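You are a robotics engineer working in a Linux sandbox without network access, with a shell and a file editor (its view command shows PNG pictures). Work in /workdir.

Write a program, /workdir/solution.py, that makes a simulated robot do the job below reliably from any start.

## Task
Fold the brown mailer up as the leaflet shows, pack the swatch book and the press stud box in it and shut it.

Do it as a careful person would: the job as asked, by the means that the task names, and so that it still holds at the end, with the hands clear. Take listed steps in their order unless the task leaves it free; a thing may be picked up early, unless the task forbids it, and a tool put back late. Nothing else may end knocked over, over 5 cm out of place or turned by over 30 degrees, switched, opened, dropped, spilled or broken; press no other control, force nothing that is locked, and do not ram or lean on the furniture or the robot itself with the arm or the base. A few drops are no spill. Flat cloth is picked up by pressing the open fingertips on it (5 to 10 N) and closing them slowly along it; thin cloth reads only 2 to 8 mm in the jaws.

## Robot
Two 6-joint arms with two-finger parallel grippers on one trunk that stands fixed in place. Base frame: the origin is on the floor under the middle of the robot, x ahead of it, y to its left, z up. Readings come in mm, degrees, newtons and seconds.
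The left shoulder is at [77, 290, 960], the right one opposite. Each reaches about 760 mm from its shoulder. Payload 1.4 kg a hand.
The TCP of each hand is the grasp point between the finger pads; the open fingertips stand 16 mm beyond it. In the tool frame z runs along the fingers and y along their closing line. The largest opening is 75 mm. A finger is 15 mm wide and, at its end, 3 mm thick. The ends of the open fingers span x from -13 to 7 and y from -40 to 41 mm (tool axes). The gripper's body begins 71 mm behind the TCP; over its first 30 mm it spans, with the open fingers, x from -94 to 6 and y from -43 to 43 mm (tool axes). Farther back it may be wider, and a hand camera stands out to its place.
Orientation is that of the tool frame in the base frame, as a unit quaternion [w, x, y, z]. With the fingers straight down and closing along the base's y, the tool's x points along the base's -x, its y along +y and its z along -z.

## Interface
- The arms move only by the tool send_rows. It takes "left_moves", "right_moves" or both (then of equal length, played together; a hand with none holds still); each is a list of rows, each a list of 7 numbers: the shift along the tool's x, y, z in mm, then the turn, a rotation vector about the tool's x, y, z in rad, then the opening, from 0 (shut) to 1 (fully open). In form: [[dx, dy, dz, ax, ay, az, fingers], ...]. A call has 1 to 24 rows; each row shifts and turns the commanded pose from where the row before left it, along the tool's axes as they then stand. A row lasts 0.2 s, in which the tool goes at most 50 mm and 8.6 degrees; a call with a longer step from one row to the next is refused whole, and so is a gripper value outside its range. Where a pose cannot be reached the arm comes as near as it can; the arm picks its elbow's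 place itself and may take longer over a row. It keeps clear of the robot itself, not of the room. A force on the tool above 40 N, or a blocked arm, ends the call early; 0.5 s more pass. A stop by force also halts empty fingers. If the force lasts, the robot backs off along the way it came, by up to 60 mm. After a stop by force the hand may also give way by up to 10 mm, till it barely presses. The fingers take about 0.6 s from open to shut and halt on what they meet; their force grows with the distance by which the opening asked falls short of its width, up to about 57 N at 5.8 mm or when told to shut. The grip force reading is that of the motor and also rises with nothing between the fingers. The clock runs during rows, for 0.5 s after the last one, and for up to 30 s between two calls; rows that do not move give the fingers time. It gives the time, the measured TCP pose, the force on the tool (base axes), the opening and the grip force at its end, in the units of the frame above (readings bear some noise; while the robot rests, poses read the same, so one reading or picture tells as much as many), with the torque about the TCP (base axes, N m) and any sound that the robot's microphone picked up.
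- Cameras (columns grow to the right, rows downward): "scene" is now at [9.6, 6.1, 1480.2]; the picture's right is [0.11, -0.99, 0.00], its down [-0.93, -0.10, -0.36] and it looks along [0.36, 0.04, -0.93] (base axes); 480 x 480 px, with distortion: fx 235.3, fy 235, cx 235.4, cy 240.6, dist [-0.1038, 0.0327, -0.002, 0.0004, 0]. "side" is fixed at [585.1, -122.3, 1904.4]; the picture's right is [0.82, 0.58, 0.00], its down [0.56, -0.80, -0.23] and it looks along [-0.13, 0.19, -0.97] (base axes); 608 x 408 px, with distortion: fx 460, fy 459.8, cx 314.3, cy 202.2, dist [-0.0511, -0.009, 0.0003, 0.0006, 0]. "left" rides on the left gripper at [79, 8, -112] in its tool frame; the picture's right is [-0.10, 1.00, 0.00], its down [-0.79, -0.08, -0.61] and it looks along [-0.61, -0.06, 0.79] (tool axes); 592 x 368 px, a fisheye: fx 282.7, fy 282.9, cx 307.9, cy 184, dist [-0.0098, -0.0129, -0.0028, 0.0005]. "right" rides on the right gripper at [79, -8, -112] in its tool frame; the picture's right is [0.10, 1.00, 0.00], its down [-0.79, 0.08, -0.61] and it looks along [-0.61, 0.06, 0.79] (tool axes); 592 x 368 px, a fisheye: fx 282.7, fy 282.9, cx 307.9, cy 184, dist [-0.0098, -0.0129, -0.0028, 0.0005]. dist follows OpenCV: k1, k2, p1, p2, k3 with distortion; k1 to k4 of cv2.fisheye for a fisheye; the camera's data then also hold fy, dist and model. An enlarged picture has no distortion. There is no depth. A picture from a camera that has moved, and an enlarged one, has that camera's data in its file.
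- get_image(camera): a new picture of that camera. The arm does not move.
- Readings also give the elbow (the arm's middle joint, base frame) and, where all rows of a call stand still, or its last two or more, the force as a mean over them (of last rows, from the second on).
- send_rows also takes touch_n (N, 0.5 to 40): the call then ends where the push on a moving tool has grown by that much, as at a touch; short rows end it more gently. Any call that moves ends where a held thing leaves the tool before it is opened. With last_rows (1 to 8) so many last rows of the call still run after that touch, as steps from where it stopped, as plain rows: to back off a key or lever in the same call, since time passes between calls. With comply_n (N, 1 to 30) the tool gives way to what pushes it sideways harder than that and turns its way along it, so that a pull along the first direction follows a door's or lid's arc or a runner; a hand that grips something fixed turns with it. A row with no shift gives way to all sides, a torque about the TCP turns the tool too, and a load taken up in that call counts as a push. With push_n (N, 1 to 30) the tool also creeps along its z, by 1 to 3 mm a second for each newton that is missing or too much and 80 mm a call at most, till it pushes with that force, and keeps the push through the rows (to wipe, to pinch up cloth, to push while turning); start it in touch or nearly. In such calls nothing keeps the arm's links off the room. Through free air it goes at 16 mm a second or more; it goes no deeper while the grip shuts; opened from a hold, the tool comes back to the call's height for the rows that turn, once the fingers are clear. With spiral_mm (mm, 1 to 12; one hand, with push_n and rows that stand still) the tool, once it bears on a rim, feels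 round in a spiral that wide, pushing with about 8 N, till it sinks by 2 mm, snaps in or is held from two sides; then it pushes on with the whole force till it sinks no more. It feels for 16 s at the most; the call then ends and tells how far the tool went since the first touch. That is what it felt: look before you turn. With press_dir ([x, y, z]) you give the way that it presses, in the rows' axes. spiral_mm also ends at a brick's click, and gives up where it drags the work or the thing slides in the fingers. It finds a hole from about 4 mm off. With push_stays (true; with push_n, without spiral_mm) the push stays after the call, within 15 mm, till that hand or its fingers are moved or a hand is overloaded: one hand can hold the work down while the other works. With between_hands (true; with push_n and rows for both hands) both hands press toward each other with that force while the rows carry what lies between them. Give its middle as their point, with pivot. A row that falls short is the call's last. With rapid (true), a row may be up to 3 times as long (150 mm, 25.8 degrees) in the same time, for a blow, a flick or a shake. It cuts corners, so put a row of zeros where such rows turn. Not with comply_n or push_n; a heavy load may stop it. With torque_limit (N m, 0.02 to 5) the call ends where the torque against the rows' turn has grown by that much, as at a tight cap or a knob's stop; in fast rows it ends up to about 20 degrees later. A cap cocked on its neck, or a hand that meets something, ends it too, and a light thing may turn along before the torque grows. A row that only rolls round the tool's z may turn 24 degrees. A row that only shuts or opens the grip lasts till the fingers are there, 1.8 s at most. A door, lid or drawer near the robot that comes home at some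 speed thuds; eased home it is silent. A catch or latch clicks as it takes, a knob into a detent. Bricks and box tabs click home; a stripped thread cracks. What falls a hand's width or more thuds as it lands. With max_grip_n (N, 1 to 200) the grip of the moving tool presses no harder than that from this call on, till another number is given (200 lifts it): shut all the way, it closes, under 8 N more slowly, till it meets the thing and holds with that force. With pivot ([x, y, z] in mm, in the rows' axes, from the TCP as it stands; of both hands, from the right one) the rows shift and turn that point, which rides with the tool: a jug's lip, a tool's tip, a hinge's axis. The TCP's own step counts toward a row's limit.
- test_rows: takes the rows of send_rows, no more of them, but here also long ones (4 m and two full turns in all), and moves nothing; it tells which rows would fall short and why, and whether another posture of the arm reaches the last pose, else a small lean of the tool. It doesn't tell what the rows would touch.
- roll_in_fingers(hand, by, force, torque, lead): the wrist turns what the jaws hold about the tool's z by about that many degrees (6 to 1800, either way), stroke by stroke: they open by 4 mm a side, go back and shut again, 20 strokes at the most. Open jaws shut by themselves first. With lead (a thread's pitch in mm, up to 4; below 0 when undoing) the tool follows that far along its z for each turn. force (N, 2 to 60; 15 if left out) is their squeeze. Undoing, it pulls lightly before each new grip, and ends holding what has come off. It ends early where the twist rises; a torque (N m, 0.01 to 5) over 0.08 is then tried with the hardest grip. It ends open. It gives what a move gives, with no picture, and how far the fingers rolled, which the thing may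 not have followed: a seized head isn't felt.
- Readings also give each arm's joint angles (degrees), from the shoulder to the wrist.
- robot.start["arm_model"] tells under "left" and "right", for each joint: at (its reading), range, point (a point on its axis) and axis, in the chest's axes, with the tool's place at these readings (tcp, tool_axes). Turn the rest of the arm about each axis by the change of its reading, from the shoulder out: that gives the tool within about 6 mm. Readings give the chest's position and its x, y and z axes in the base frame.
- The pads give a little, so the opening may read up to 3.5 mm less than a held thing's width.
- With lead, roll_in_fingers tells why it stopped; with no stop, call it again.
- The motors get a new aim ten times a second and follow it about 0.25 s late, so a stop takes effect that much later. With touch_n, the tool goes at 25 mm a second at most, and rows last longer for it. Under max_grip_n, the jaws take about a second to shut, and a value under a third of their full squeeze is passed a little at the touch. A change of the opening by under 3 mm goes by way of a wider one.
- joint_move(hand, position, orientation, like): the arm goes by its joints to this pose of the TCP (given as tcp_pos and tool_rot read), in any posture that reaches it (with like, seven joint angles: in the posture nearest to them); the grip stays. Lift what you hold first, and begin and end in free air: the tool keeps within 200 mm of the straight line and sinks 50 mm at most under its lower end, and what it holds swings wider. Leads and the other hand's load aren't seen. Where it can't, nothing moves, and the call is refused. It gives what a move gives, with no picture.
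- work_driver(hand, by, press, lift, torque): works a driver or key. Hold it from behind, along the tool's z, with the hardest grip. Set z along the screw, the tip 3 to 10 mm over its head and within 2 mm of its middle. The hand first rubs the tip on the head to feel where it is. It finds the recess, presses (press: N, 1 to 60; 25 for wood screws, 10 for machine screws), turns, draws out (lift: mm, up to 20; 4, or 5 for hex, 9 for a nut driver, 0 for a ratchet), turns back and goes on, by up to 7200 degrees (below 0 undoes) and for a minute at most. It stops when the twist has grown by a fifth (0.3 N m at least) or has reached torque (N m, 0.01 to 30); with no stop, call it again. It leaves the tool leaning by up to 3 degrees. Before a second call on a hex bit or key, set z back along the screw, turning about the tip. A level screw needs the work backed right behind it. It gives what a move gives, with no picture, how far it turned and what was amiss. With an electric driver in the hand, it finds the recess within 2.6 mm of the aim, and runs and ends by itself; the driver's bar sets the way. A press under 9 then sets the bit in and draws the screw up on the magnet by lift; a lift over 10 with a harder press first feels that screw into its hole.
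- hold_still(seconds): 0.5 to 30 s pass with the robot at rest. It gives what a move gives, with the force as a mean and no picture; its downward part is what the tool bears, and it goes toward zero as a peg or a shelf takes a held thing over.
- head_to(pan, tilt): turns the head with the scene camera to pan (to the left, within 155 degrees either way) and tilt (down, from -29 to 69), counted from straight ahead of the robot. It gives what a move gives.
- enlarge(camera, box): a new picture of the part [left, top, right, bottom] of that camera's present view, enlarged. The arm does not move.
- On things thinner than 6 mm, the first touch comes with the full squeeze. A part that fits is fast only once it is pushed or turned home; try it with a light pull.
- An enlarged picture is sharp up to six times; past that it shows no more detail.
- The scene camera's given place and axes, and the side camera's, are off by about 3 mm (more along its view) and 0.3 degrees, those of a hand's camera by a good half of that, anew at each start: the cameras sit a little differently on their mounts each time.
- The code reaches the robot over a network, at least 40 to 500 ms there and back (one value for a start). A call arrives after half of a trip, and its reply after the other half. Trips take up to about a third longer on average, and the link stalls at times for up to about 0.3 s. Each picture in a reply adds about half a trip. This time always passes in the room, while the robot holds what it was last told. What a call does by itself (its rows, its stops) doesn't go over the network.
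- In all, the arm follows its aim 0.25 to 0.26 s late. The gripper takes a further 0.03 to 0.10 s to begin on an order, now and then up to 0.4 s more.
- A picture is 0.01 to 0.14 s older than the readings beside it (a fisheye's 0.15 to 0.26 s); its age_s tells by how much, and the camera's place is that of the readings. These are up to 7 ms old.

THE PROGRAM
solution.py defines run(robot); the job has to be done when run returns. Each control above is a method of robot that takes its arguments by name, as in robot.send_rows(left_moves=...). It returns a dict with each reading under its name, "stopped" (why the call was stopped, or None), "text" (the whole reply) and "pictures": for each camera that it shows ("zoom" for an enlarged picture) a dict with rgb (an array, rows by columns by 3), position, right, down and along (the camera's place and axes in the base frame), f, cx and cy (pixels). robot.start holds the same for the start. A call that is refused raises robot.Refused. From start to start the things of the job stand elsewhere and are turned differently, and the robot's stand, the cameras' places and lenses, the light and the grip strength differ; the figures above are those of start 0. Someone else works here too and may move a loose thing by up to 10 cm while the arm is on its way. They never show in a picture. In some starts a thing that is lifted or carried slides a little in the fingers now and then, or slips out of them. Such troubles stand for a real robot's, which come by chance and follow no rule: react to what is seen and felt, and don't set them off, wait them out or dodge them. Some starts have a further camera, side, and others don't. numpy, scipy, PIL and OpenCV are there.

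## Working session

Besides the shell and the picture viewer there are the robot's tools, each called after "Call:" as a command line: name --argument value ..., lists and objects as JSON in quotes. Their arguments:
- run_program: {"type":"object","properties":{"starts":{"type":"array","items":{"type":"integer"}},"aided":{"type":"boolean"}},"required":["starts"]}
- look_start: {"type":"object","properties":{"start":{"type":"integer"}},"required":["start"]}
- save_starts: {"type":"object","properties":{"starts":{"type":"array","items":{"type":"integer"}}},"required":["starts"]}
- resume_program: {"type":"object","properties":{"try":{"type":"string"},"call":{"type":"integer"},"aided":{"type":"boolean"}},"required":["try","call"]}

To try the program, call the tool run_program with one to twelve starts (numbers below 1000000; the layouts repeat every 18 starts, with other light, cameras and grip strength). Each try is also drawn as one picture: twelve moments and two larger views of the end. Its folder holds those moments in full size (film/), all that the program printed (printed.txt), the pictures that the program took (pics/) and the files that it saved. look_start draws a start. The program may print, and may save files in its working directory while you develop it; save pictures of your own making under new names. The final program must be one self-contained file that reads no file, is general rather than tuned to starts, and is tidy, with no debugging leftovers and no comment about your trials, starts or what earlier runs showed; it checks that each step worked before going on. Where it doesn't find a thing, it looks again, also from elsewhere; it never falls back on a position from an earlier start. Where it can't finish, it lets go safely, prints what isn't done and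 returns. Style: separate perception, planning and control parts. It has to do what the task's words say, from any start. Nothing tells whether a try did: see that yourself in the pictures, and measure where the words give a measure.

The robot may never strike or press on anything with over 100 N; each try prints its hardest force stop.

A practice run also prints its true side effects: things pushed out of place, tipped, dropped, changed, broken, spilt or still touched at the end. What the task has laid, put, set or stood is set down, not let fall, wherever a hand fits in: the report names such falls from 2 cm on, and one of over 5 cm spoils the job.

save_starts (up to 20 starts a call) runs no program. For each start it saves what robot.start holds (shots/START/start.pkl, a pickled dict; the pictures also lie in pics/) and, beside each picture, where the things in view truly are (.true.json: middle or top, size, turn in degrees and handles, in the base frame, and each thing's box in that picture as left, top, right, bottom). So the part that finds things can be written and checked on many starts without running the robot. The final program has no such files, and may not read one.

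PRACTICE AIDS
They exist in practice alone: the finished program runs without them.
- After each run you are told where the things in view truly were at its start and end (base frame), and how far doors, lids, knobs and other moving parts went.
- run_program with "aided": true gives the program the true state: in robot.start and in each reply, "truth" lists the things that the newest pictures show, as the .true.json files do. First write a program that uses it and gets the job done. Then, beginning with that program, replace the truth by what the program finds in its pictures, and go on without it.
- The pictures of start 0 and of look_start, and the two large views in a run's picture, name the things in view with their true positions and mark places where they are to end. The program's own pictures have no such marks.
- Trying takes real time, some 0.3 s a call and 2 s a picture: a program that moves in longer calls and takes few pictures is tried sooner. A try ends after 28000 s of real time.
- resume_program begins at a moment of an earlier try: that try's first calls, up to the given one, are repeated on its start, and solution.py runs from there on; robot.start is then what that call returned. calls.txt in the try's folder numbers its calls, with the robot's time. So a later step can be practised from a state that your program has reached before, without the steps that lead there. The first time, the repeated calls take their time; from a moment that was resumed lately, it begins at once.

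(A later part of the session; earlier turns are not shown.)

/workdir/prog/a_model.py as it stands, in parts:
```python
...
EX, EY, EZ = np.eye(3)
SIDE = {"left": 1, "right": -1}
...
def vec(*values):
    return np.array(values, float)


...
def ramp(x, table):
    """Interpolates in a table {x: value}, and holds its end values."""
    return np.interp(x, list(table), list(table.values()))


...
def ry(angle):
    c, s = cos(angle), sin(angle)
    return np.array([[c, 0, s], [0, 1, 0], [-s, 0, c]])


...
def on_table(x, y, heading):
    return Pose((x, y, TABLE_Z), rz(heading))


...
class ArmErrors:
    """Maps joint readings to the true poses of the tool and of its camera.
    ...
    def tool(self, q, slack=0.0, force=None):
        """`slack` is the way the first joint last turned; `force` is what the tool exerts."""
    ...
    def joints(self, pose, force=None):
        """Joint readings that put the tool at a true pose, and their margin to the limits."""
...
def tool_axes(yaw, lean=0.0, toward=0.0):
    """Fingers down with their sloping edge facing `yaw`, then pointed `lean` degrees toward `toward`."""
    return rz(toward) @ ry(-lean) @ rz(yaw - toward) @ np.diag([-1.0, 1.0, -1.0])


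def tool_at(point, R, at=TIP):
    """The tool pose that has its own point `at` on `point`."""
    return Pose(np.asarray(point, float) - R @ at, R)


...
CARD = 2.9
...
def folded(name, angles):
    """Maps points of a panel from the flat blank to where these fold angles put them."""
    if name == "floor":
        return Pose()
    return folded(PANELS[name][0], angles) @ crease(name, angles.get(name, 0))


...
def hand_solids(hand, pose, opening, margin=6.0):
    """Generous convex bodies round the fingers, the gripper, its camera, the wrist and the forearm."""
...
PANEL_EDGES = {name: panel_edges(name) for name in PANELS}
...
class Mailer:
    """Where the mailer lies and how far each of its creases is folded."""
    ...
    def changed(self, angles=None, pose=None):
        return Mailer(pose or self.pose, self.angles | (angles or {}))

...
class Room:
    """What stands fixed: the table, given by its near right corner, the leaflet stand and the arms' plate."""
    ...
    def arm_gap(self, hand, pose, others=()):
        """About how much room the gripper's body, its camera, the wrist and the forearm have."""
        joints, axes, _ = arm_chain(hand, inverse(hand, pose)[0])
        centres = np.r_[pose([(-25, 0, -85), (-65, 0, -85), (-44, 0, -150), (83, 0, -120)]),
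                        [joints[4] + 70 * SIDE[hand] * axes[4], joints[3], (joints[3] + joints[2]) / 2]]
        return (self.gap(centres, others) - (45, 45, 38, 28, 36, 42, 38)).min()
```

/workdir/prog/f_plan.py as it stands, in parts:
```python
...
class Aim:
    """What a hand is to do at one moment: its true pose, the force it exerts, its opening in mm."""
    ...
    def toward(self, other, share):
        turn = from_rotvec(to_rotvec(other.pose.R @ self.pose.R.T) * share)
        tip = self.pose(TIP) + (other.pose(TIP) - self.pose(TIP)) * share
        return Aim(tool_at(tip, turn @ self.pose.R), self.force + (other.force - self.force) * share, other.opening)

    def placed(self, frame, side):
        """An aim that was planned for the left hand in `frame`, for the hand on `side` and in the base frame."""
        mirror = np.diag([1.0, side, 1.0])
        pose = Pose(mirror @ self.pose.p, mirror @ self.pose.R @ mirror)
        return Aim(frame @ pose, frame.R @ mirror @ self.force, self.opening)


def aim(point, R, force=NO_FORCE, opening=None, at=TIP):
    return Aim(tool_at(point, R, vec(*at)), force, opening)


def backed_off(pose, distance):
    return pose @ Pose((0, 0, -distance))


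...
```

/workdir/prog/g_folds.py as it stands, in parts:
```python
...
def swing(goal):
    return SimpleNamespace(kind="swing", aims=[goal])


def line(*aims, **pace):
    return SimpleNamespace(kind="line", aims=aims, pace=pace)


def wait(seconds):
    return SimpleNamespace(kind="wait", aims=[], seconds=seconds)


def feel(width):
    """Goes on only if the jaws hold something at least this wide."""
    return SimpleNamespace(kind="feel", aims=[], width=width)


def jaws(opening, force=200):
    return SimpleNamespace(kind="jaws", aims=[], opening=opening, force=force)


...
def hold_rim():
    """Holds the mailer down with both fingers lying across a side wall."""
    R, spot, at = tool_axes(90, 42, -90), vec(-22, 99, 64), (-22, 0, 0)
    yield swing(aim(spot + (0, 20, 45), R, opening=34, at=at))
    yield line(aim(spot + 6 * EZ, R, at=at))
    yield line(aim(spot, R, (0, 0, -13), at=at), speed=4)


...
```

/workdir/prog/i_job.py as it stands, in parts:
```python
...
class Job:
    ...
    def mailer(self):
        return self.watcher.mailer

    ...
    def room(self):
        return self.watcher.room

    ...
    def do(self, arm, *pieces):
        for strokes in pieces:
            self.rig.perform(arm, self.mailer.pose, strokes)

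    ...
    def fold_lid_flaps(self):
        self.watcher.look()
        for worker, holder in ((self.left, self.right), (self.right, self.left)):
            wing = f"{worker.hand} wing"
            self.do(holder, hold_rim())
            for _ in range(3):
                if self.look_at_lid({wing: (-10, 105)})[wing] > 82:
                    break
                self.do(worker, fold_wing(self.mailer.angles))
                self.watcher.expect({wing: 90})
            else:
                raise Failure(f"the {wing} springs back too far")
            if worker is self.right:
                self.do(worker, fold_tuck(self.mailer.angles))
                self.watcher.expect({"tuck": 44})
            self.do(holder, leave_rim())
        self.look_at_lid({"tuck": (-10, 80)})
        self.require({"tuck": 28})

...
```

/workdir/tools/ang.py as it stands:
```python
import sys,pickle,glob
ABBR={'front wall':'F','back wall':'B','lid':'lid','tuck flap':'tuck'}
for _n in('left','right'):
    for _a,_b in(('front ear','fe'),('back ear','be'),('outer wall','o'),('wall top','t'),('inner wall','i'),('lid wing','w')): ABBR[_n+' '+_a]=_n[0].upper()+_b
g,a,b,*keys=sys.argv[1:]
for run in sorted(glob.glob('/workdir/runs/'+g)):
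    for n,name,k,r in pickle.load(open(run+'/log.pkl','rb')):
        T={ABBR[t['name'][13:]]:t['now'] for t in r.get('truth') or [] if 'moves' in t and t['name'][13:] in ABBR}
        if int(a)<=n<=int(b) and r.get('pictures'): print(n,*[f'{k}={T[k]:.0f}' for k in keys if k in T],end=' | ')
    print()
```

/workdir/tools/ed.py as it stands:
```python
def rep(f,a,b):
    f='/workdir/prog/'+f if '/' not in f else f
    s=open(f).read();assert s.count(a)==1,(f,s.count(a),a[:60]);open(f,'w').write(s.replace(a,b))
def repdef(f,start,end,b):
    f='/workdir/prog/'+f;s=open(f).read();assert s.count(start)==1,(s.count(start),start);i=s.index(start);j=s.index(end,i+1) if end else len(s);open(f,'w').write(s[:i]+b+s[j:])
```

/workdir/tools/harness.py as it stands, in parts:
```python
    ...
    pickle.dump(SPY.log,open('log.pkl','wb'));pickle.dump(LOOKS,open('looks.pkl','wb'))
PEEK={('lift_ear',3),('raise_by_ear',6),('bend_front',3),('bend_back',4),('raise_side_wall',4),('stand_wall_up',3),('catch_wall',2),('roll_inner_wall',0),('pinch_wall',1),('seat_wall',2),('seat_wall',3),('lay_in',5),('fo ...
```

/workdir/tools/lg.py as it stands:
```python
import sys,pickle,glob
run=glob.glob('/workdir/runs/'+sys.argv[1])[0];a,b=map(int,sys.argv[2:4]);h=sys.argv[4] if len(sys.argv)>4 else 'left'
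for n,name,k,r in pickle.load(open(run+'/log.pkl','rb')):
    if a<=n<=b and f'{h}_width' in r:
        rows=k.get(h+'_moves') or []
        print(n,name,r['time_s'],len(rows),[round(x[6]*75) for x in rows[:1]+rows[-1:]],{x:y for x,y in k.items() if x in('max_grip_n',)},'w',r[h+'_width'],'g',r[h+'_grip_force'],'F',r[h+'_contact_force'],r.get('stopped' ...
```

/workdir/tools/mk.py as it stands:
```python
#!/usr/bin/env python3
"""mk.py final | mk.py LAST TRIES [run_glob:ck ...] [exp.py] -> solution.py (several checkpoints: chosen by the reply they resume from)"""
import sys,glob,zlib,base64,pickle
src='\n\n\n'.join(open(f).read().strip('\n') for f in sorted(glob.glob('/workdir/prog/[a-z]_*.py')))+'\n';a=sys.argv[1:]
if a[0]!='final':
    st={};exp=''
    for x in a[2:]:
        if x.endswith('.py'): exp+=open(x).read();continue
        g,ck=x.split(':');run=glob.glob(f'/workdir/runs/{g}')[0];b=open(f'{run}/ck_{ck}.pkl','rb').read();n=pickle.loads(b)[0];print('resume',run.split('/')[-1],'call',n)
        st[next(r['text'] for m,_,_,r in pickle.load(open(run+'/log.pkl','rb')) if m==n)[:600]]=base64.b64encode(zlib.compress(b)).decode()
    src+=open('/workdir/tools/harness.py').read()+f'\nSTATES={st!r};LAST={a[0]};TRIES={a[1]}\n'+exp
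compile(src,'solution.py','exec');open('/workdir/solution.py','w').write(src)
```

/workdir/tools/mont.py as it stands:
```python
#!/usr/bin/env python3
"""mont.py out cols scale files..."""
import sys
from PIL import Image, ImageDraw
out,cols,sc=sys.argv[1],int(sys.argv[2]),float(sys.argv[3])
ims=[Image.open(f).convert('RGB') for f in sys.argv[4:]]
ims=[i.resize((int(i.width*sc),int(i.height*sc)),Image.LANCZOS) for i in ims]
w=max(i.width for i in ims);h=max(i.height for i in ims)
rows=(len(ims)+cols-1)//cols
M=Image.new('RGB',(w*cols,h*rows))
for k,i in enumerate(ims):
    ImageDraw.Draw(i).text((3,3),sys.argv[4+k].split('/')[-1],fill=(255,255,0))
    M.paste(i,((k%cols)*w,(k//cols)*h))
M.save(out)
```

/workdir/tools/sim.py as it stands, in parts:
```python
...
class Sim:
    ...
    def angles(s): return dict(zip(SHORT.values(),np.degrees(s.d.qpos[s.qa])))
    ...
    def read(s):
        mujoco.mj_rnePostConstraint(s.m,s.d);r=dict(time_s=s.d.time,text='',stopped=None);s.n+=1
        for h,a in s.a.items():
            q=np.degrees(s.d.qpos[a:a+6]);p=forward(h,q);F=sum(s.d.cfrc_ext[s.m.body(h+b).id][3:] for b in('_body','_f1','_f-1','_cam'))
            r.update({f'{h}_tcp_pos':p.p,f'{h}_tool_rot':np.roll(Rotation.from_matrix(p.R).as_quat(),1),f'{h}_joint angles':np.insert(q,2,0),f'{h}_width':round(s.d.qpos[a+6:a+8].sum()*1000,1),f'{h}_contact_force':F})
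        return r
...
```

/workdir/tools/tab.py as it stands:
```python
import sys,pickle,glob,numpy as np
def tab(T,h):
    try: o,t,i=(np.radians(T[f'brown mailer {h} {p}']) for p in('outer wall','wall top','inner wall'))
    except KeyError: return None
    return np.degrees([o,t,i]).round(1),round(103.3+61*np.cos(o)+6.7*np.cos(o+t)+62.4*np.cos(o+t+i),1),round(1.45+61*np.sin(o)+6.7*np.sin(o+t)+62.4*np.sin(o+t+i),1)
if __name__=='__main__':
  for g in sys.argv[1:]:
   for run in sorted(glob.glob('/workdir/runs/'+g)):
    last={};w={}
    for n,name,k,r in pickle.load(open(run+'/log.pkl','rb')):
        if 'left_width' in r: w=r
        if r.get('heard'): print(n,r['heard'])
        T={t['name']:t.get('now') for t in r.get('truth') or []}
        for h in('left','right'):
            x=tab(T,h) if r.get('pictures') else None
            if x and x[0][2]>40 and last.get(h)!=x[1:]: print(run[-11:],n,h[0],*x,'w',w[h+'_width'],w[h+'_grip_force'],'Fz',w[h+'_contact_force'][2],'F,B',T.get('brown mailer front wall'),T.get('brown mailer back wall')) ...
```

```bash
cd /workdir && sed -i "s/w\[h+'_width'\],w\[h+'_grip_force'\],'Fz',w\[h+'_contact_force'\]\[2\]/w.get(h+'_width'),w.get(h+'_grip_force'),'F',w.get(h+'_contact_force')/" tools/tab.py; python3 tools/tab.py 050* | grep -v " l " | head -7;  python3 tools/lg.py 050* 307 316 | cut -c1-200; tail -4 runs/050_start31/det.txt | cut -c1-130; python3 tools/mont.py pics/m.png 2 0.8 runs/050_start31/pk_30{6,8}*.jpg
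```

```text
050_start31 275 r [90.3 98.7 60.1] 74.1 3.1 w 23.1 1.4 F [-1.1, -1.2, 3.8] F,B None 86.3
050_start31 278 r [ 90.   69.1 110.9] 97.0 2.4 w 8.7 32.9 F [1.2, 1.1, -1.9] F,B 88.7 None
050_start31 284 r [ 89.8  74.7 105.5] 97.1 1.8 w 9.0 16.8 F [-4.2, -1.3, 15.8] F,B 88.6 None
050_start31 289 r [ 89.8  77.4 102.9] 97.1 1.5 w 9.4 6.2 F [-0.5, 0.4, 0.5] F,B 88.6 None
290 click, click
050_start31 291 r [ 89.9  80.3 100.1] 97.1 1.2 w 9.4 6.8 F [-0.2, 0.4, 16.7] F,B 88.6 None
307 send_rows 745.8 9 [75, 75] {} w 74.9 g 0.1 F [-0.1, -0.1, 0.3] None None
309 send_rows 748.3 5 [75, 75] {} w 74.9 g 0.1 F [-0.3, 1.2, 1.2] None None
310 send_rows 750.4 6 [75, 75] {} w 74.9 g 0.0 F [0.0, -0.1, 0.8] None None
311 send_rows 752.9 2 [0, 0] {'max_grip_n': 30} w 48.6 g 26.4 F [-1.0, -0.4, 2.1] None None
312 send_rows 755.9 5 [0, 0] {} w 15.9 g 0.0 F [-0.2, -0.7, -0.3] stopped in row 5 (left hand): the held thing left the tool; the commanded pose is now the measured one None
313 send_rows 757.2 0 [] {} w 0.0 g 14.1 F [0.0, -0.4, 0.0] None None
314 joint_move 758.3 0 [] {} w 0.0 g 14.6 F [-0.7, 0.5, 0.1] None None
315 send_rows 759.6 2 [0, 0] {} w 0.0 g 14.0 F [0.2, -1.1, -0.8] None None
316 send_rows 760.7 0 [] {} w 0.0 g 14.2 F [0.0, -0.8, -0.7] None None
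301 l leave_wall 3 swing tip [ -0. 231. 120.] err [-0.  1.  0.] F [ 2.  -0.5  1.4] w 37.8 0.0
311 l  0 jaws tip [ 1. -2. 16.] err [ 1. -2. -0.] F [-0.1  0.2  1.4] w 48.6 26.4
311 l  1 feel tip [ 1. -2. 16.] err [ 1. -2. -0.] F [-0.1  0.2  1.4] w 48.6 26.4
315 l  2 lift tip [ -1.  -0. -31.] err [-1. -0. -2.] F [ 0.2  1.1 -0.8] w 0.0 14.0
```

View /workdir/pics/m.png

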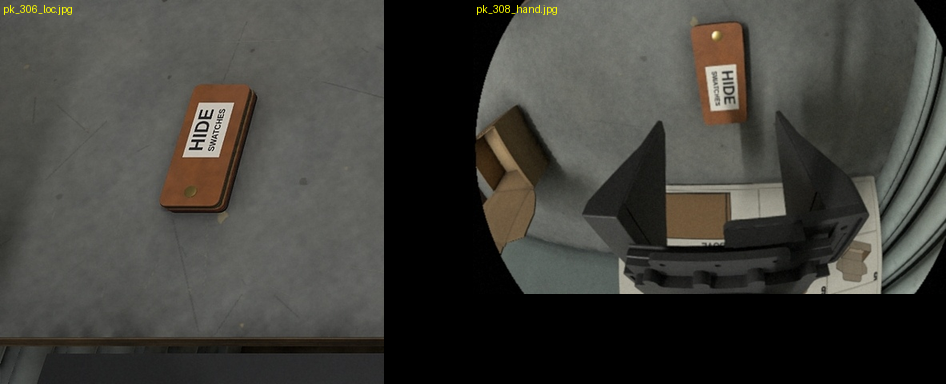

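```bash
cd /workdir && python3 tools/mk.py 10 3 050_start31:6
```

```text
resume 050_start31 call 301
```

Call:
resume_program --try "050_start31" --call 301 --aided true

```text
start 31: the program ran to its end; ended at 1078 s after 136 calls; force stops 0; side effects: none; picture: runs/051_start31/film.png
truly, at the start (base frame, mm): brown mailer middle [373.0, 2.0, 741.0], turned -81.0 degrees; swatch book middle [355.0, 390.0, 748.0], turned 65.0 degrees; brown mailer inside top [377.0, 2.0, 743.0], turned -81.0 degrees; press stud box middle [308.0, -296.0, 749.0], turned 6.0 degrees; brown mailer right front ear middle [305.0, -136.0, 741.0], turned to -0.0 degrees (shut 90.0, open 0.0); brown mailer right outer wall middle [394.0, -131.0, 741.0], turned to -0.0 degrees (shut 90.0, open 0.0); brown mailer right wall top middle [399.0, -164.0, 741.0], turned to 0.0 degrees (shut 90.0, open 0.0); brown mailer front wall middle [285.0, -12.0, 741.0], turned to 0.0 degrees (shut 90.0, open 0.0); brown mailer right inner wall middle [404.0, -197.0, 741.0], turned to 0.0 degrees (shut 90.0, open 0.0); brown mailer right back ear middle [480.0, -109.0, 741.0], turned to 0.0 degrees (shut 90.0, open 0.0); brown mailer left front ear middle [267.0, 113.0, 741.0], turned to -0.0 degrees (shut 90.0, open 0.0); brown mailer left wall top middle [347.0, 168.0, 741.0], turned to 0.0 degrees (shut 90.0, open 0.0); brown mailer left inner wall middle [342.0, 200.0, 741.0], turned to 0.0 degrees (shut 90.0, open 0.0); brown mailer left outer wall middle [353.0, 134.0, 741.0], turned to -0.0 degrees (shut 90.0, open 0.0); brown mailer back wall middle [462.0, 15.0, 741.0], turned to -0.0 degrees (shut 90.0, open 0.0); brown mailer left back ear middle [441.0,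 140.0, 741.0], turned to 0.0 degrees (shut 90.0, open 0.0)
truly, at the end (base frame, mm): brown mailer middle [350.0, 4.0, 741.0], turned -92.0 degrees; swatch book middle [353.0, 2.0, 751.0], turned -92.0 degrees; brown mailer inside top [354.0, 4.0, 743.0], turned -92.0 degrees; press stud box middle [350.0, 8.0, 769.0], turned 88.0 degrees; brown mailer left wall top middle [353.0, 104.0, 802.0], turned to 93.1 degrees (shut 90.0, open 0.0); brown mailer right wall top middle [347.0, -96.0, 802.0], turned to 92.3 degrees (shut 90.0, open 0.0); brown mailer left front ear middle [317.0, 105.0, 773.0], turned to 89.5 degrees (shut 90.0, open 0.0); brown mailer right front ear middle [312.0, -95.0, 773.0], turned to 89.5 degrees (shut 90.0, open 0.0); brown mailer left outer wall middle [353.0, 108.0, 772.0], turned to 89.6 degrees (shut 90.0, open 0.0); brown mailer right outer wall middle [347.0, -99.0, 772.0], turned to 89.6 degrees (shut 90.0, open 0.0); brown mailer left inner wall middle [353.0, 101.0, 772.0], turned to 86.2 degrees (shut 90.0, open 0.0); brown mailer right inner wall middle [347.0, -92.0, 772.0], turned to 87.1 degrees (shut 90.0, open 0.0); brown mailer left lid wing middle [353.0, 94.0, 778.0], turned to 94.7 degrees (shut 90.0, open 0.0); brown mailer right lid wing middle [348.0, -85.0, 778.0], turned to 96.0 degrees (shut 90.0, open 0.0); brown mailer right back ear middle [379.0, -97.0, 770.0], turned to 89.5 degrees (shut 90.0, open 0.0); mailer leaflet middle [621.0, 462.0, 873.0], turned -94.0 degrees
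truly, parts that move: brown mailer right front ear turns from 90 (shut) to 0 (open) degrees: -0 at the start, -0 to 169.1 on the way, 89.5 at the end; brown mailer right outer wall turns from 90 (shut) to 0 (open) degrees: -0 at the start, -0 to 90.4 on the way, 89.6 at the end; brown mailer right wall top turns from 90 (shut) to 0 (open) degrees: 0 at the start, 0 to 98.7 on the way, 92.3 at the end; brown mailer front wall turns from 90 (shut) to 0 (open) degrees: 0 at the start, 0 to 88.8 on the way, 84.8 at the end; brown mailer right inner wall turns from 90 (shut) to 0 (open) degrees: 0 at the start, 0 to 111 on the way, 87.1 at the end; brown mailer right back ear turns from 90 (shut) to 0 (open) degrees: 0 at the start, 0 to 156.4 on the way, 89.5 at the end; brown mailer left front ear turns from 90 (shut) to 0 (open) degrees: -0 at the start, -0 to 90 on the way, 89.5 at the end; brown mailer left wall top turns from 90 (shut) to 0 (open) degrees: 0 at the start, 0 to 94.4 on the way, 93.1 at the end
```

```bash
cd /workdir; cat runs/051_start31/out.txt | cut -c1-150; grep -E "lay_in" runs/051_start31/det.txt | grep -v feel | cut -c1-120
```

```text
[303] 409,8,6 [ 0. -4.  0.] 0.92
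[304] holds False (array([ -6., 425.,   8.]), 0.0, 0)
[306] loc swatc [355. 427.  -0.] [-1. -3. -0.]
[308] hand swatc [356. 428. 180.] [ 0. -2. -0.]
[323] holds True (array([ 1.,  0., 11.]), -85.0, 0)
== CK 7 pack the swatch book call 323 t 780.8
[325] 406,7,5 [-0. -3. -0.] 0.91
[326] holds False (array([-151., -325.,    9.]), -45.0, 0)
[328] loc press [ 281. -335.  136.] [-0. -5.  1.]
[330] hand press [ 283. -336.  135.] [ 2. -6.  0.]
[345] holds True (array([ 2.,  8., 29.]), 94.0, 0)
== CK 8 pack the press stud bo call 345 t 824.4
[346] 406,7,5 [-0. -3. -0.] 0.91
[350] 406,7,5 [-0. -3. -0.] 0.91 lid=-5(1) Lw=-6
[358] 392,11,12 [-1. -3. -0.] 0.95 lid=5 Lw=17
[366] 393,11,12 [-0. -3.  1.] 0.93 lid=-1 Lw=94
[372] 393,11,12 [-0. -3.  1.] 0.95 lid=-1 Rw=-3
[380] 377,2,2 [-0. -3. -0.] 0.98 lid=4 Rw=2
[388] 375,0,1 [-0. -4. -0.] 0.96 lid=-2(1) Rw=96
[401] 375,0,1 [-0. -4. -0.] 0.94 lid=-3(4) tuck=42
== CK 9 fold the lid's wings a call 401 t 989.4
[402] 375,0,1 [-0. -4. -0.] 0.93 lid=-3(4) tuck=42
[406] 373,0,1 [ 0. -4. -0.] 0.93 lid=-3(4) tuck=41
[437] 350,0,-2 [-0. -4.  0.] 0.97 lid=92 Lw=65(95) Rw=68(96)
== CK 10 shut the lid call 437 t 1077.3
314 l lay_in 0 swing tip [-21. 235. 101.] err [-1.  0.  1.] F [-0.8 -0.4  0.9] w 48.5 27.1
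315 l lay_in 2 line tip [-10.   1.  98.] err [-2.  1. -2.] F [ 1.4 -1.3  0.9] w 48.5 26.3
316 l lay_in 4 line tip [ 0. -1. 21.] err [-2. -1. -1.] F [ 0.7 -1.4  0.3] w 48.5 26.6
317 l lay_in 5 line tip [ 3. -1. 13.] err [ 0. -1.  4.] F [-0.3 -0.4 -3.8] w 48.5 26.3
    lay_in5 F=89 B=86 Lfe=90 Lbe=90 Lo=90 Lt=81 Li=98 Rfe=90 Rbe=90 Ro=90 Rt=80 Ri=99
319 l lay_in 6 jaws tip [ 3. -2. 11.] err [ 0. -2.  2.] F [ 0.2 -0.1 -2.2] w 60.5 0.1
320 l lay_in 7 line tip [ 2. -0. 35.] err [-1. -0.  2.] F [0.  0.  0.2] w 60.5 0.0
321 l lay_in 8 line tip [-19. 233. 106.] err [ 1. -2.  6.] F [-1.   0.3  0. ] w 60.5 0.1
336 r lay_in 0 swing tip [ -22. -236.   96.] err [-2. -1. -4.] F [1.7 1.  0.2] w 51.6 26.3
337 r lay_in 2 line tip [-13.  -1.  97.] err [-5. -1. -3.] F [1.4 1.7 1.8] w 51.6 26.6
338 r lay_in 4 line tip [ 3.  0. 38.] err [-3.  0. -1.] F [-0.2  0.4  0.9] w 51.6 26.3
339 r lay_in 5 line tip [ 3.  1. 26.] err [-2.  1.  1.] F [ 0.2 -0.7 -3.7] w 51.6 26.2
    lay_in5 F=88 B=86 Lfe=90 Lo=90 Lt=81 Li=98 Rfe=90 Rbe=90 Ro=90 Rt=80 Ri=99
341 r lay_in 6 jaws tip [ 1.  0. 23.] err [-5.  0. -3.] F [-0.1 -0.3 -1.1] w 63.6 0.0
342 r lay_in 7 line tip [ 4.  0. 50.] err [-1.  0. -1.] F [-0.7 -0.   0.4] w 63.6 0.0
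343 r lay_in 8 line tip [ -21. -234.  102.] err [-1.  1.  2.] F [ 0.2 -0.2 -0.1] w 63.6 0.0
```

```bash
cd /workdir && cp -r prog bak/prog_051; grep -E "fold_wing|hold_rim 2" runs/051_start31/det.txt | cut -c1-140 | grep -v "wing [45]" | head -13; ls runs/051_start31 | grep pk_ | tr '\n' ' '; python3 tools/mont.py pics/m.png 4 0.7 runs/051_start31/pk_{345,350,355,363,377,385,437}*.jpg $(ls runs/051_start31/pk_*press_lid0*)
```

```text
349 r hold_rim 2 line tip [-23. -72.  67.] err [-1.  0.  0.] F [  1.    1.4 -14.7] w 33.8 0.0
351 l fold_wing 0 swing tip [ 83. 178. 128.] err [2. 1. 2.] F [-0.5 -1.2 -0.2] w 0.0 36.5
352 l fold_wing 1 line tip [ 83. 133. 114.] err [2. 1. 2.] F [-0.7 -0.7 -0.2] w 0.0 36.6
354 l fold_wing 2 line tip [ 62.  57. 121.] err [18.  3.  4.] F [ 0.8 -1.2 -0.8] w 0.0 36.3
355 l fold_wing 3 wait tip [ 62.  56. 121.] err [18.  2.  4.] F [ 0.3 -1.1 -0.5] w 0.0 36.9
    fold_wing3 F=88 B=91 lid=7 Lw=20 Lt=81 Rfe=90 Rbe=90 Ro=90 Rt=94 Ri=86
359 l fold_wing 0 swing tip [ 72. 176. 132.] err [ 0. -1.  2.] F [-1.  -0.6 -0.2] w 0.0 37.1
360 l fold_wing 1 line tip [ 69. 131. 116.] err [-2.  0.  0.] F [-0.5 -1.  -0.6] w 0.0 36.9
362 l fold_wing 2 line tip [ 44.  53. 116.] err [ 9. -1.  3.] F [ 2.2 -1.4 -0.1] w 0.0 36.6
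363 l fold_wing 3 wait tip [ 45.  53. 117.] err [11. -1.  4.] F [ 1.6 -0.9 -0.2] w 0.0 36.6
    fold_wing3 F=88 lid=-2 Lw=159 Lt=82 Li=98 Rfe=90 Rbe=90 Ro=90 Rt=94 Ri=86
371 l hold_rim 2 line tip [-19.  73.  69.] err [3. 1. 2.] F [  0.4   0.8 -16.2] w 34.1 0.2
373 r fold_wing 0 swing tip [  76. -176.  130.] err [-2.  0.  1.] F [ 2.3 -0.6 -0.5] w 0.0 41.5
pk_303_look.jpg pk_304_holds.jpg pk_306_loc.jpg pk_308_hand.jpg pk_318_lay_in5.jpg pk_323_holds.jpg pk_325_look.jpg pk_326_holds.jpg pk_328_loc.jpg pk_330_hand.jpg pk_340_lay_in5.jpg pk_345_holds.jpg pk_346_look.jpg pk_350_look.jpg pk_356_fold_wing3.jpg pk_358_look.jpg pk_364_fold_wing3.jpg pk_366_look.jpg pk_372_look.jpg pk_378_fold_wing3.jpg pk_380_look.jpg pk_386_fold_wing3.jpg pk_388_look.jpg pk_394_fold_tuck5.jpg pk_401_look.jpg pk_402_look.jpg pk_406_look.jpg pk_412_take_lid3.jpg pk_429_press_lid0.jpg pk_432_press_lid2.jpg pk_437_look.jpg Traceback (most recent call last):
  File "/workdir/tools/mont.py", line 6, in <module>
    ims=[Image.open(f).convert('RGB') for f in sys.argv[4:]]
         ~~~~~~~~~~^^^
    fp = builtins.open(filename, "rb")
FileNotFoundError: [Errno 2] No such file or directory: 'runs/051_start31/pk_355*.jpg'
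```

View /workdir/pics/m.png

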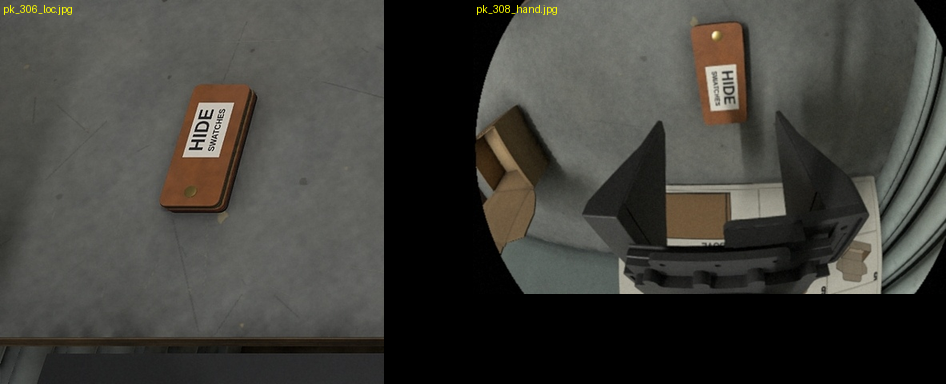

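```bash
cd /workdir && python3 tools/ang.py 051* 346 402 B lid Lw Rw tuck; grep -E "r fold_wing [12]" runs/051_start31/det.txt | cut -c1-140; sed -n '/^def fold_wing/,/^def [a-z]/p' src/x_lid.py | cut -c1-260; python3 tools/mont.py pics/m.png 4 0.7 runs/051_start31/pk_{345,350,356,364,378,386,429,437}*.jpg
```

```text
346 Lw=0 | 350 B=86 lid=1 Rw=-1 tuck=1 | 356 B=91 lid=7 Lw=20 Rw=-1 tuck=1 | 358 B=91 lid=4 Lw=18 Rw=-1 | 364 lid=-2 Lw=159 Rw=-1 tuck=1 | 366 B=89 lid=2 Lw=95 Rw=-1 | 372 B=89 lid=2 Lw=95 Rw=-1 | 378 B=91 lid=5 Lw=95 Rw=3 tuck=1 | 380 B=91 lid=4 Lw=95 Rw=2 | 386 lid=-2 Lw=95 Rw=161 tuck=1 | 388 B=88 lid=1 Lw=95 Rw=96 | 394 B=87 lid=2 Lw=95 Rw=96 tuck=81 | 401 B=87 lid=4 Lw=95 Rw=96 tuck=39 | 402 B=87 lid=4 Lw=95 Rw=96 tuck=39 | 
374 r fold_wing 1 line tip [  78. -132.  113.] err [ 0. -0.  0.] F [-2.2  1.1  1. ] w 0.0 41.0
376 r fold_wing 2 line tip [ 52. -62. 123.] err [12. -8.  7.] F [ 1.5  3.5 -0.7] w 0.0 41.6
382 r fold_wing 1 line tip [  71. -133.  114.] err [-1. -2. -1.] F [0.5 1.  0.3] w 0.0 41.6
384 r fold_wing 2 line tip [ 42. -55. 116.] err [ 7. -1.  2.] F [2.4 1.  0.4] w 0.0 41.5
def fold_wing(job,Wk):
    n='left wing';E=tool_axes(88,52,-92)
    def at(w,F=0,r=44):
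        T=folded(n,{'back':ANG['back'],'lid':ANG['lid']+ip(w,-10,0,10,9,45,8,90,0,140,-4,156,-6),n:w});return A(T((171,91.6+r,-ip(w,0,3,90,5,140,5))),E,T.R@EZ*F,0)
    p=at(-20).pose(TIP)
    sw(job,Wk,A(p+(0,45,15),E,g=0));go(job,Wk,at(-20),speed=15)
    go(job,Wk,*[at(w,ip(w,0,0,10,2.2,125,2.2,156,3.5)) for w in range(0,157,12)],speed=9,rest=3);W(job,Wk,'wing',10);peek(job,'wing',(50,60*Wk.side,110),130,'scene')
    go(job,Wk,*[at(w) for w in (140,125,105,85,65)],A((20,180,130),E),speed=15);ANG[f'{Wk.hand} wing']=80
def fold_tuck(job,Wk,top=88):
```

View /workdir/pics/m.png

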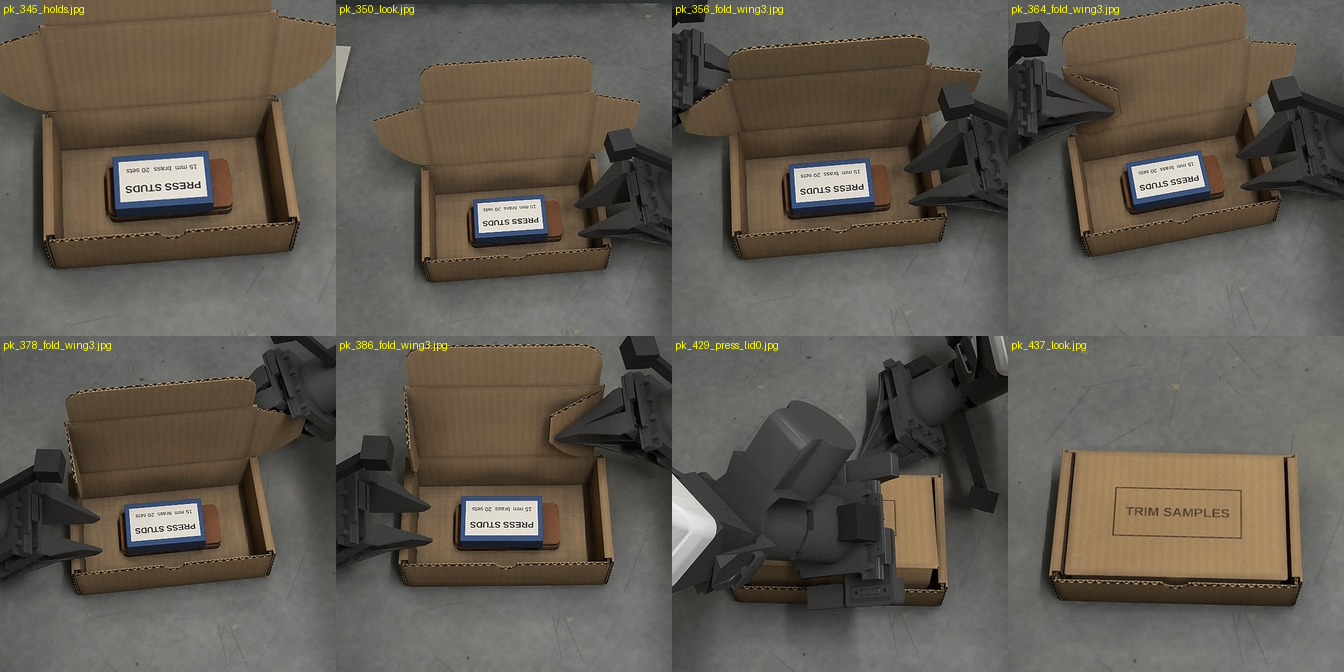

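```bash
cd /workdir && cat > /tmp/p.py <<'E'
exec(open('/workdir/tools/ed.py').read())
repdef('g_folds.py','def fold_wing','def fold_tuck','''def twist_wing(angles):
    """Breaks a wing's crease by pinching and turning the wing, which does not push the mailer about."""
    grip = tool_at((176, 124, CARD / 2), ry(90) @ tool_axes(-90, 55, -90))

    def holding(angle, back=0.0, opening=None):
        return Aim(folded("left wing", angles | {"left wing": angle}) @ backed_off(grip, back), opening=opening)

    start = angles["left wing"]
    yield swing(aim((10, 205, 150), tool_axes(-70, 40, -70), opening=32))
    yield swing(holding(start, 50))
    yield line(holding(start))
    yield jaws(0, 20)
    yield feel(1)
    yield line(*map(holding, np.linspace(start, 70, 10)[1:]), turn=8.2, rest=2)
    yield line(*map(holding, np.linspace(70, 35, 6)[1:]), turn=8.2)
    yield jaws(20)
    yield line(holding(35, 45), speed=20)


def fold_wing(angles):
    """Pushes a wing that stands off the lid round till it nearly lies on the lid."""
    def behind(angle, force=0.0, reach=44.0):
        lid = angles["lid"] + ramp(angle, {20: 0, 50: 4, 90: 0, 140: -4, 156: -6})
        panel, azimuth = folded("left wing", angles | {"lid": lid, "left wing": angle}), ramp(angle, {10: -80, 80: -45})
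        return aim(panel((173, 91.6 + reach, -ramp(angle, {0: 3, 90: 5}))), tool_axes(azimuth, 57, azimuth),
                   panel.R @ EZ * force, 0)

    yield line(behind(5, reach=75), behind(5), speed=15, turn=8)
    yield line(*[behind(angle, ramp(angle, {20: 0, 60: 2.2, 125: 2.2, 156: 3.5})) for angle in range(24, 157, 12)],
               speed=9, turn=8, rest=3)
    yield wait(10)
    yield line(*map(behind, (140, 125, 105, 85, 65)), aim((0, 190, 140), tool_axes(-50, 40, -60)), speed=15, turn=8)


''')
rep('i_job.py','''                self.do(worker, fold_wing(self.mailer.angles))
''','''                angles = self.mailer.angles
                self.do(worker, twist_wing(angles) if angles[wing] < 25 else [], fold_wing(angles))
''')
rep('/workdir/tools/harness.py',"('fold_wing',3)","('twist_wing',5),('fold_wing',2)")
E
python3 /tmp/p.py; grep -n "def hand_solids" -A14 prog/a_model.py; cat > tools/clear.py <<'E'
exec(open('/workdir/tools/plib.py').read())
def clearance(strokes,mailer,names,hand='left',show=True):
    "min gap (mm) between the hand's solids and sampled points of the named panels, per stroke"
    pts=np.vstack([mailer.panel(n)(PANEL_EDGES[n][0]) for n in names]);own=sum([[n]*len(PANEL_EDGES[n][0]) for n in names],[]);E=ArmErrors(hand);op=0;last=None;room=Room(vec(200,-400),None)
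    for i,s in enumerate(strokes):
        if s.kind=='jaws': op=s.opening
        out=[]
        for a in s.aims:
            a=a.placed(mailer.pose,SIDE[hand]);op=op if a.opening is None else a.opening
            for u in((.25,.5,.75,1) if last else(1,)):
                p=a.pose if u==1 else last.toward(a,u).pose if s.kind=='line' else E.tool(E.joints(last.pose)[0]*(1-u)+u*E.joints(a.pose)[0])
                S=np.array(hand_solids(hand,p,op));g=(S[...,:3]@pts.T+S[...,3:]).max(1);k=np.unravel_index(g.argmin(),g.shape);out.append((round(g.min()),int(k[0]),own[k[1]],round(E.joints(p)[1]),round(room.arm_gap(hand,p))))
            last=a
        if out: print(' ',i,s.kind,min(out)[:3],'margin',min(o[3] for o in out),'plate',min(o[4] for o in out),end=';')
    print()
E
cat > /tmp/t3.py <<'E'
exec(open('/workdir/tools/clear.py').read())
for x,y,h in((400,0,0),(375,0,5),(425,-60,0)):
  for hand in SIDE:
    m=Mailer(on_table(x,y,h)).changed(dict(front=88,back=91,lid=-4))
    clearance([*twist_wing(m.angles),*fold_wing(m.angles),*hold_rim()],m,['lid','tuck'],hand)
E
python3 /tmp/t3.py | sed 's/margin/m/g; s/plate/p/g; s/line//g'
```

```text
332:def hand_solids(hand, pose, opening, margin=6.0):
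333-    """Generous convex bodies round the fingers, the gripper, its camera, the wrist and the forearm."""
334-    m, half = margin, opening / 2
335-    parts = [[(x, k * y, z) for z, back, thick in ((16 + m, -7, 3), (-75, -100, 28))
336-              for x in (back - m, 7 + m) for y in (half - m, half + thick + m)] for k in (1, -1)]
337-    parts += [block((-100 - m, -50 - m, -105 - m), (10 + m, 50 + m, -60)), block((-85, -42, -205), (5, 42, -100)),
338-              block((0, -16, -135), (68, 16, -103))]
339-    solids = [placed_solid(solid(np.array(part, float)), pose) for part in parts]
340-    joints, axes, _ = arm_chain(hand, inverse(hand, pose)[0])
341-    for a, b in ((joints[4], joints[4] + 100 * SIDE[hand] * axes[4]), (joints[4], joints[3]), (joints[3], joints[2])):
342-        along = Rotation.align_vectors([b - a, axes[3]], [EZ, EY], [np.inf, 1])[0].as_matrix()
343-        solids.append(placed_solid(solid(block((-42, -46, -25), (42, 46, np.linalg.norm(b - a) + 15))), Pose(a, along)))
344-    return solids + [placed_solid(solid(block((62, -30, -142), (104, 30, -98))), pose)]
345-
346-
  0 swing (106, 2, 'tuck') m 51 p 160;  1 swing (57, 0, 'lid') m 28 p 189;  2  (18, 0, 'lid') m 32 p 196;  5  (17, 0, 'lid') m 33 p 84;  6  (17, 0, 'lid') m 38 p 86;  8  (27, 0, 'lid') m 44 p 131;  9  (29, 0, 'lid') m 32 p 145;  10  (6, 0, 'tuck') m 32 p 104;  12  (8, 0, 'lid') m 32 p 104;  13 swing (31, 2, 'lid') m 15 p 64;  14  (26, 2, 'lid') m 11 p 152;  15  (25, 2, 'lid') m 11 p 152;
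  0 swing (106, 2, 'tuck') m 51 p 160;  1 swing (57, 0, 'lid') m 28 p 189;  2  (18, 0, 'lid') m 32 p 196;  5  (17, 0, 'lid') m 33 p 84;  6  (17, 0, 'lid') m 38 p 86;  8  (27, 0, 'lid') m 44 p 131;  9  (29, 0, 'lid') m 32 p 145;  10  (6, 1, 'tuck') m 32 p 104;  12  (8, 1, 'lid') m 32 p 104;  13 swing (31, 2, 'lid') m 15 p 64;  14  (26, 2, 'lid') m 11 p 152;  15  (25, 2, 'lid') m 11 p 152;
  0 swing (106, 2, 'tuck') m 48 p 105;  1 swing (57, 0, 'lid') m 33 p 133;  2  (18, 0, 'lid') m 33 p 191;  5  (17, 0, 'lid') m 30 p 46;  6  (17, 0, 'lid') m 30 p 47;  8  (27, 0, 'lid') m 33 p 85;  9  (29, 0, 'lid') m 34 p 107;  10  (6, 0, 'tuck') m 24 p 63;  12  (8, 0, 'lid') m 24 p 63;  13 swing (31, 2, 'lid') m 6 p 23;  14  (26, 2, 'lid') m 1 p 100;  15  (25, 2, 'lid') m 1 p 100;
  0 swing (106, 2, 'tuck') m 47 p 166;  1 swing (57, 0, 'lid') m 21 p 194;  2  (18, 0, 'lid') m 25 p 195;  5  (17, 0, 'lid') m 33 p 73;  6  (17, 0, 'lid') m 35 p 75;  8  (27, 0, 'lid') m 44 p 134;  9  (29, 0, 'lid') m 31 p 149;  10  (6, 1, 'tuck') m 31 p 100;  12  (8, 1, 'lid') m 31 p 100;  13 swing (31, 2, 'lid') m 22 p 57;  14  (26, 2, 'lid') m 17 p 152;  15  (25, 2, 'lid') m 17 p 152;
  0 swing (106, 2, 'tuck') m 55 p 185;  1 swing (57, 0, 'lid') m 33 p 193;  2  (18, 0, 'lid') m 33 p 187;  5  (17, 0, 'lid') m 35 p 109;  6  (17, 0, 'lid') m 50 p 111;  8  (27, 0, 'lid') m 52 p 135;  9  (29, 0, 'lid') m 35 p 142;  10  (6, 0, 'tuck') m 38 p 103;  12  (8, 0, 'lid') m 44 p 103;  13 swing (31, 2, 'lid') m 4 p 88;  14  (26, 2, 'lid') m 0 p 154;  15  (25, 2, 'lid') m 0 p 150;
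  0 swing (106, 2, 'tuck') m 41 p 185;  1 swing (57, 0, 'lid') m 10 p 196;  2  (18, 0, 'lid') m 14 p 185;  5  (17, 0, 'lid') m 30 p 109;  6  (17, 0, 'lid') m 38 p 111;  8  (27, 0, 'lid') m 45 p 141;  9  (29, 0, 'lid') m 31 p 154;  10  (6, 1, 'tuck') m 32 p 107;  12  (8, 1, 'lid') m 35 p 107;  13 swing (31, 2, 'lid') m 29 p 89;  14  (26, 2, 'lid') m 25 p 157;  15  (25, 2, 'lid') m 25 p 153;
```

```bash
cd /workdir && grep -B3 -A6 "FAIL 152" runs/046_start27/out.txt | cut -c1-130; awk '($1>=140&&$1<=152)||($1>=168&&$1<=181)' runs/046_start27/det.txt | grep -v "^ " | cut -c1-120; python3 tools/lg.py 046_start27 150 153 right | cut -c1-140;  python3 tools/lg.py 046_start27 150 153 left | cut -c1-90; grep -hE "lift_ear3|raise_by_ear6|bend_back4|bend_front3" runs/046_start{27,28}/det.txt; grep -hE "lift_ear [23]" runs/046_start{27,28,31}/det.txt | cut -c1-100
```

```text
[125] 401,-5,6 [ 4. -1.  0.] 0.94 B=3
[149] 402,-5,6 [ 5. -1.  0.] 0.95 B=13(10)
  # 152 stopped in row 8 (right hand): the force on the tool passed its limit at 40 N (the readings are from after the
!! FAIL 152 a move was stopped in row 8 (right hand): the force on the tool passed its limit at 40 N (the readings are from after 
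[166] 393,-4,3 [ 5. -2.  0.] 0.95 B=14
[171] 394,-3,3 [ 6. -1.  0.] 0.95 B=15(12)
[180] 393,-3,3 [ 5. -1. -0.] 0.84 B=83(80)
== CK 3 fold the back wall up call 181 t 393.3
[187] 393,-3,3 [ 5. -1. -0.] 0.91 F=82 B=82 Rfe=-1 Rbe=-3(3)
[196] 393,-3,3 [ 5. -1. -0.] 0.91 F=74 B=76 Rfe=78 Rbe=74
140 r raise_by_ear 8 line tip [  96. -121.   28.] err [-1. -3. -2.] F [ 1.3  0.5 -0.3] w 19.9
141 r raise_by_ear 9 line tip [  86. -163.   60.] err [ 0. -1. -2.] F [0.  0.  0.1] w 19.9
142 r raise_by_ear 10 line tip [  82. -147.   48.] err [ 0. -2.  0.] F [ 1.7 -0.3  0.2] w 0.0
143 r raise_by_ear 11 line tip [  84. -146.    7.] err [ 2. -2.  1.] F [ 2.  -0.  -2.6] w 0.0
144 r raise_by_ear 12 line tip [  85. -173.   45.] err [ -3.   2. -10.] F [-1.  -0.7 -0.9] w 0.0
145 l hold_side_wall 0 lift tip [  9.  13. 107.] err [-1. -2.  0.] F [-0.3 -0.2  0.8] w 0.0
146 l hold_side_wall 1 swing tip [ -1. 175.  75.] err [-1. -1. -0.] F [-0.4  0.2 -0.4] w 72.2
147 l hold_side_wall 2 line tip [ -2. 175.  13.] err [-2. -1. -1.] F [ 0.7  1.1 -1.3] w 72.2
148 l hold_side_wall 3 line tip [ -2. 172.  10.] err [-2. -4.  3.] F [  2.   -1.5 -22.3] w 72.2
150 r bend_back 0 swing tip [ 244. -168.   95.] err [3. 2. 6.] F [-1.   0.2  0.1] w 0.0
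151 r bend_back 1 line tip [ 231. -124.  -30.] err [-33.  -4. -42.] F [ 0.8  1.  -2.7] w 0.0
168 l hold_side_wall 1 swing tip [  1. 175.  78.] err [ 1. -1.  3.] F [ 0.3 -0.4  1.1] w 72.4
169 l hold_side_wall 2 line tip [ -2. 175.  14.] err [-2. -1. -0.] F [ 0.1  0.9 -0.1] w 72.4
170 l hold_side_wall 3 line tip [ -1. 173.  10.] err [-1. -3.  3.] F [  0.1  -0.  -21.8] w 72.4
172 r bend_back 0 swing tip [ 242. -171.   91.] err [ 2. -1.  1.] F [ 0.3  0.2 -0.9] w 0.0
173 r bend_back 1 line tip [ 264. -122.   16.] err [ 0. -2.  4.] F [ 1.3  0.4 -1.3] w 0.0
174 r bend_back 2 line tip [263. -69.  35.] err [ 2. -9. -2.] F [-1.8  1.1  1. ] w 0.0
176 r bend_back 3 line tip [-88. -44. 116.] err [ 4. -2. -0.] F [-1.4  0.8 -2.6] w 0.0
177 r bend_back 4 wait tip [-91. -43. 115.] err [ 1. -1. -2.] F [-1.   1.1 -1.1] w 0.0
179 r bend_back 5 line tip [ 136. -170.  174.] err [-1. -0. -1.] F [ 1.1 -1.2 -0.9] w 0.0
181 l  0 lift tip [ -0. 174.  79.] err [ 1. -1.  2.] F [ 0.3 -0.4  0.1] w 72.4
150 send_rows 299.3 13 [0, 0] {} w 0.0 g 46.3 F [1.0, -0.1, -0.1] None None
151 send_rows 301.1 6 [0, 0] {} w 0.0 g 46.0 F [-0.7, -1.1, 2.7] None None
152 send_rows 303.3 9 [0, 0] {} w 0.0 g 0.0 F [-2.3, -1.0, 1.8] stopped in row 8 (right hand): the force on the tool passed its limit at 40 
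153 send_rows 304.7 4 [0, 0] {} w 0.0 g 0.0 F [-1.8, -0.5, 2.8] None None
150 send_rows 299.3 0 [] {} w 72.2 g 0.0 F [-1.1, 1.4, 22.2] None None
151 send_rows 301.1 0 [] {} w 72.2 g 0.0 F [-0.5, 0.4, 21.0] None None
152 send_rows 303.3 0 [] {} w 72.2 g 0.1 F [0.2, -0.8, 0.4] stopped in row 8 (right hand):
153 send_rows 304.7 0 [] {} w 72.2 g 0.2 F [-0.9, -1.1, 1.4] None None
    lift_ear3 Rfe=32
    raise_by_ear6 F=32 Rfe=38
    bend_front3 F=140 Lfe=-10 Rfe=-12
    lift_ear3 F=83 Rfe=-2 Rbe=26
    raise_by_ear6 F=83 B=39 Rfe=-2 Rbe=38
    bend_back4 F=83 lid=13 Lbe=-4 Rfe=-2
    lift_ear3 Rfe=36
    raise_by_ear6 F=32 Rfe=38
    bend_front3 F=139 Lfe=-8 Rfe=-10
    lift_ear3 F=83 Rfe=-2
    lift_ear3 F=82 Rfe=-2 Rbe=9
    raise_by_ear6 F=82 B=40 Rfe=-2 Rbe=39
    bend_back4 F=82 lid=12 Lbe=-5 Rfe=-2
95 r lift_ear 2 line tip [ -85. -163.    1.] err [-1. -5.  0.] F [ 0.5  3.5 -3.9] w 0.0
96 r lift_ear 3 line tip [ -85. -149.   32.] err [-1. -1. -2.] F [ 1.4  3.1 -0.9] w 0.0
128 r lift_ear 2 line tip [  77. -158.    1.] err [0. 0. 0.] F [ 0.8  3.3 -2.1] w 0.0
129 r lift_ear 3 line tip [  64. -156.   14.] err [-13.  -8. -19.] F [-1.7  2.8 -1.2] w 0.0
114 r lift_ear 2 line tip [ -84. -158.   -0.] err [-0. -0. -0.] F [ 0.1  3.8 -1.6] w 0.0
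115 r lift_ear 3 line tip [ -86. -148.   33.] err [-2.  0. -1.] F [ 1.6  2.6 -0.5] w 0.0
147 r lift_ear 2 line tip [  75. -158.    0.] err [-2. -0. -0.] F [ 2.   4.1 -1.2] w 0.0
148 r lift_ear 3 line tip [  80. -129.   27.] err [ 3. 20. -6.] F [1.9 1.2 0.2] w 0.0
172 r lift_ear 2 line tip [  74. -158.    0.] err [-3.  0. -0.] F [ 1.5  4.1 -1.7] w 0.0
173 r lift_ear 3 line tip [  76. -131.   28.] err [-1. 17. -6.] F [-0.   0.7 -0.1] w 0.0
97 r lift_ear 2 line tip [ -86. -164.    1.] err [-2. -6.  0.] F [ 0.1  4.7 -4.5] w 0.0
98 r lift_ear 3 line tip [ -87. -149.   33.] err [-3. -1. -1.] F [ 0.8  4.7 -0.9] w 0.0
130 r lift_ear 2 line tip [  77. -162.    1.] err [-0. -4.  0.] F [-0.7  3.  -3.5] w 0.0
131 r lift_ear 3 line tip [  79. -129.   25.] err [ 2. 19. -8.] F [-0.2  0.2  0.3] w 0.0
```

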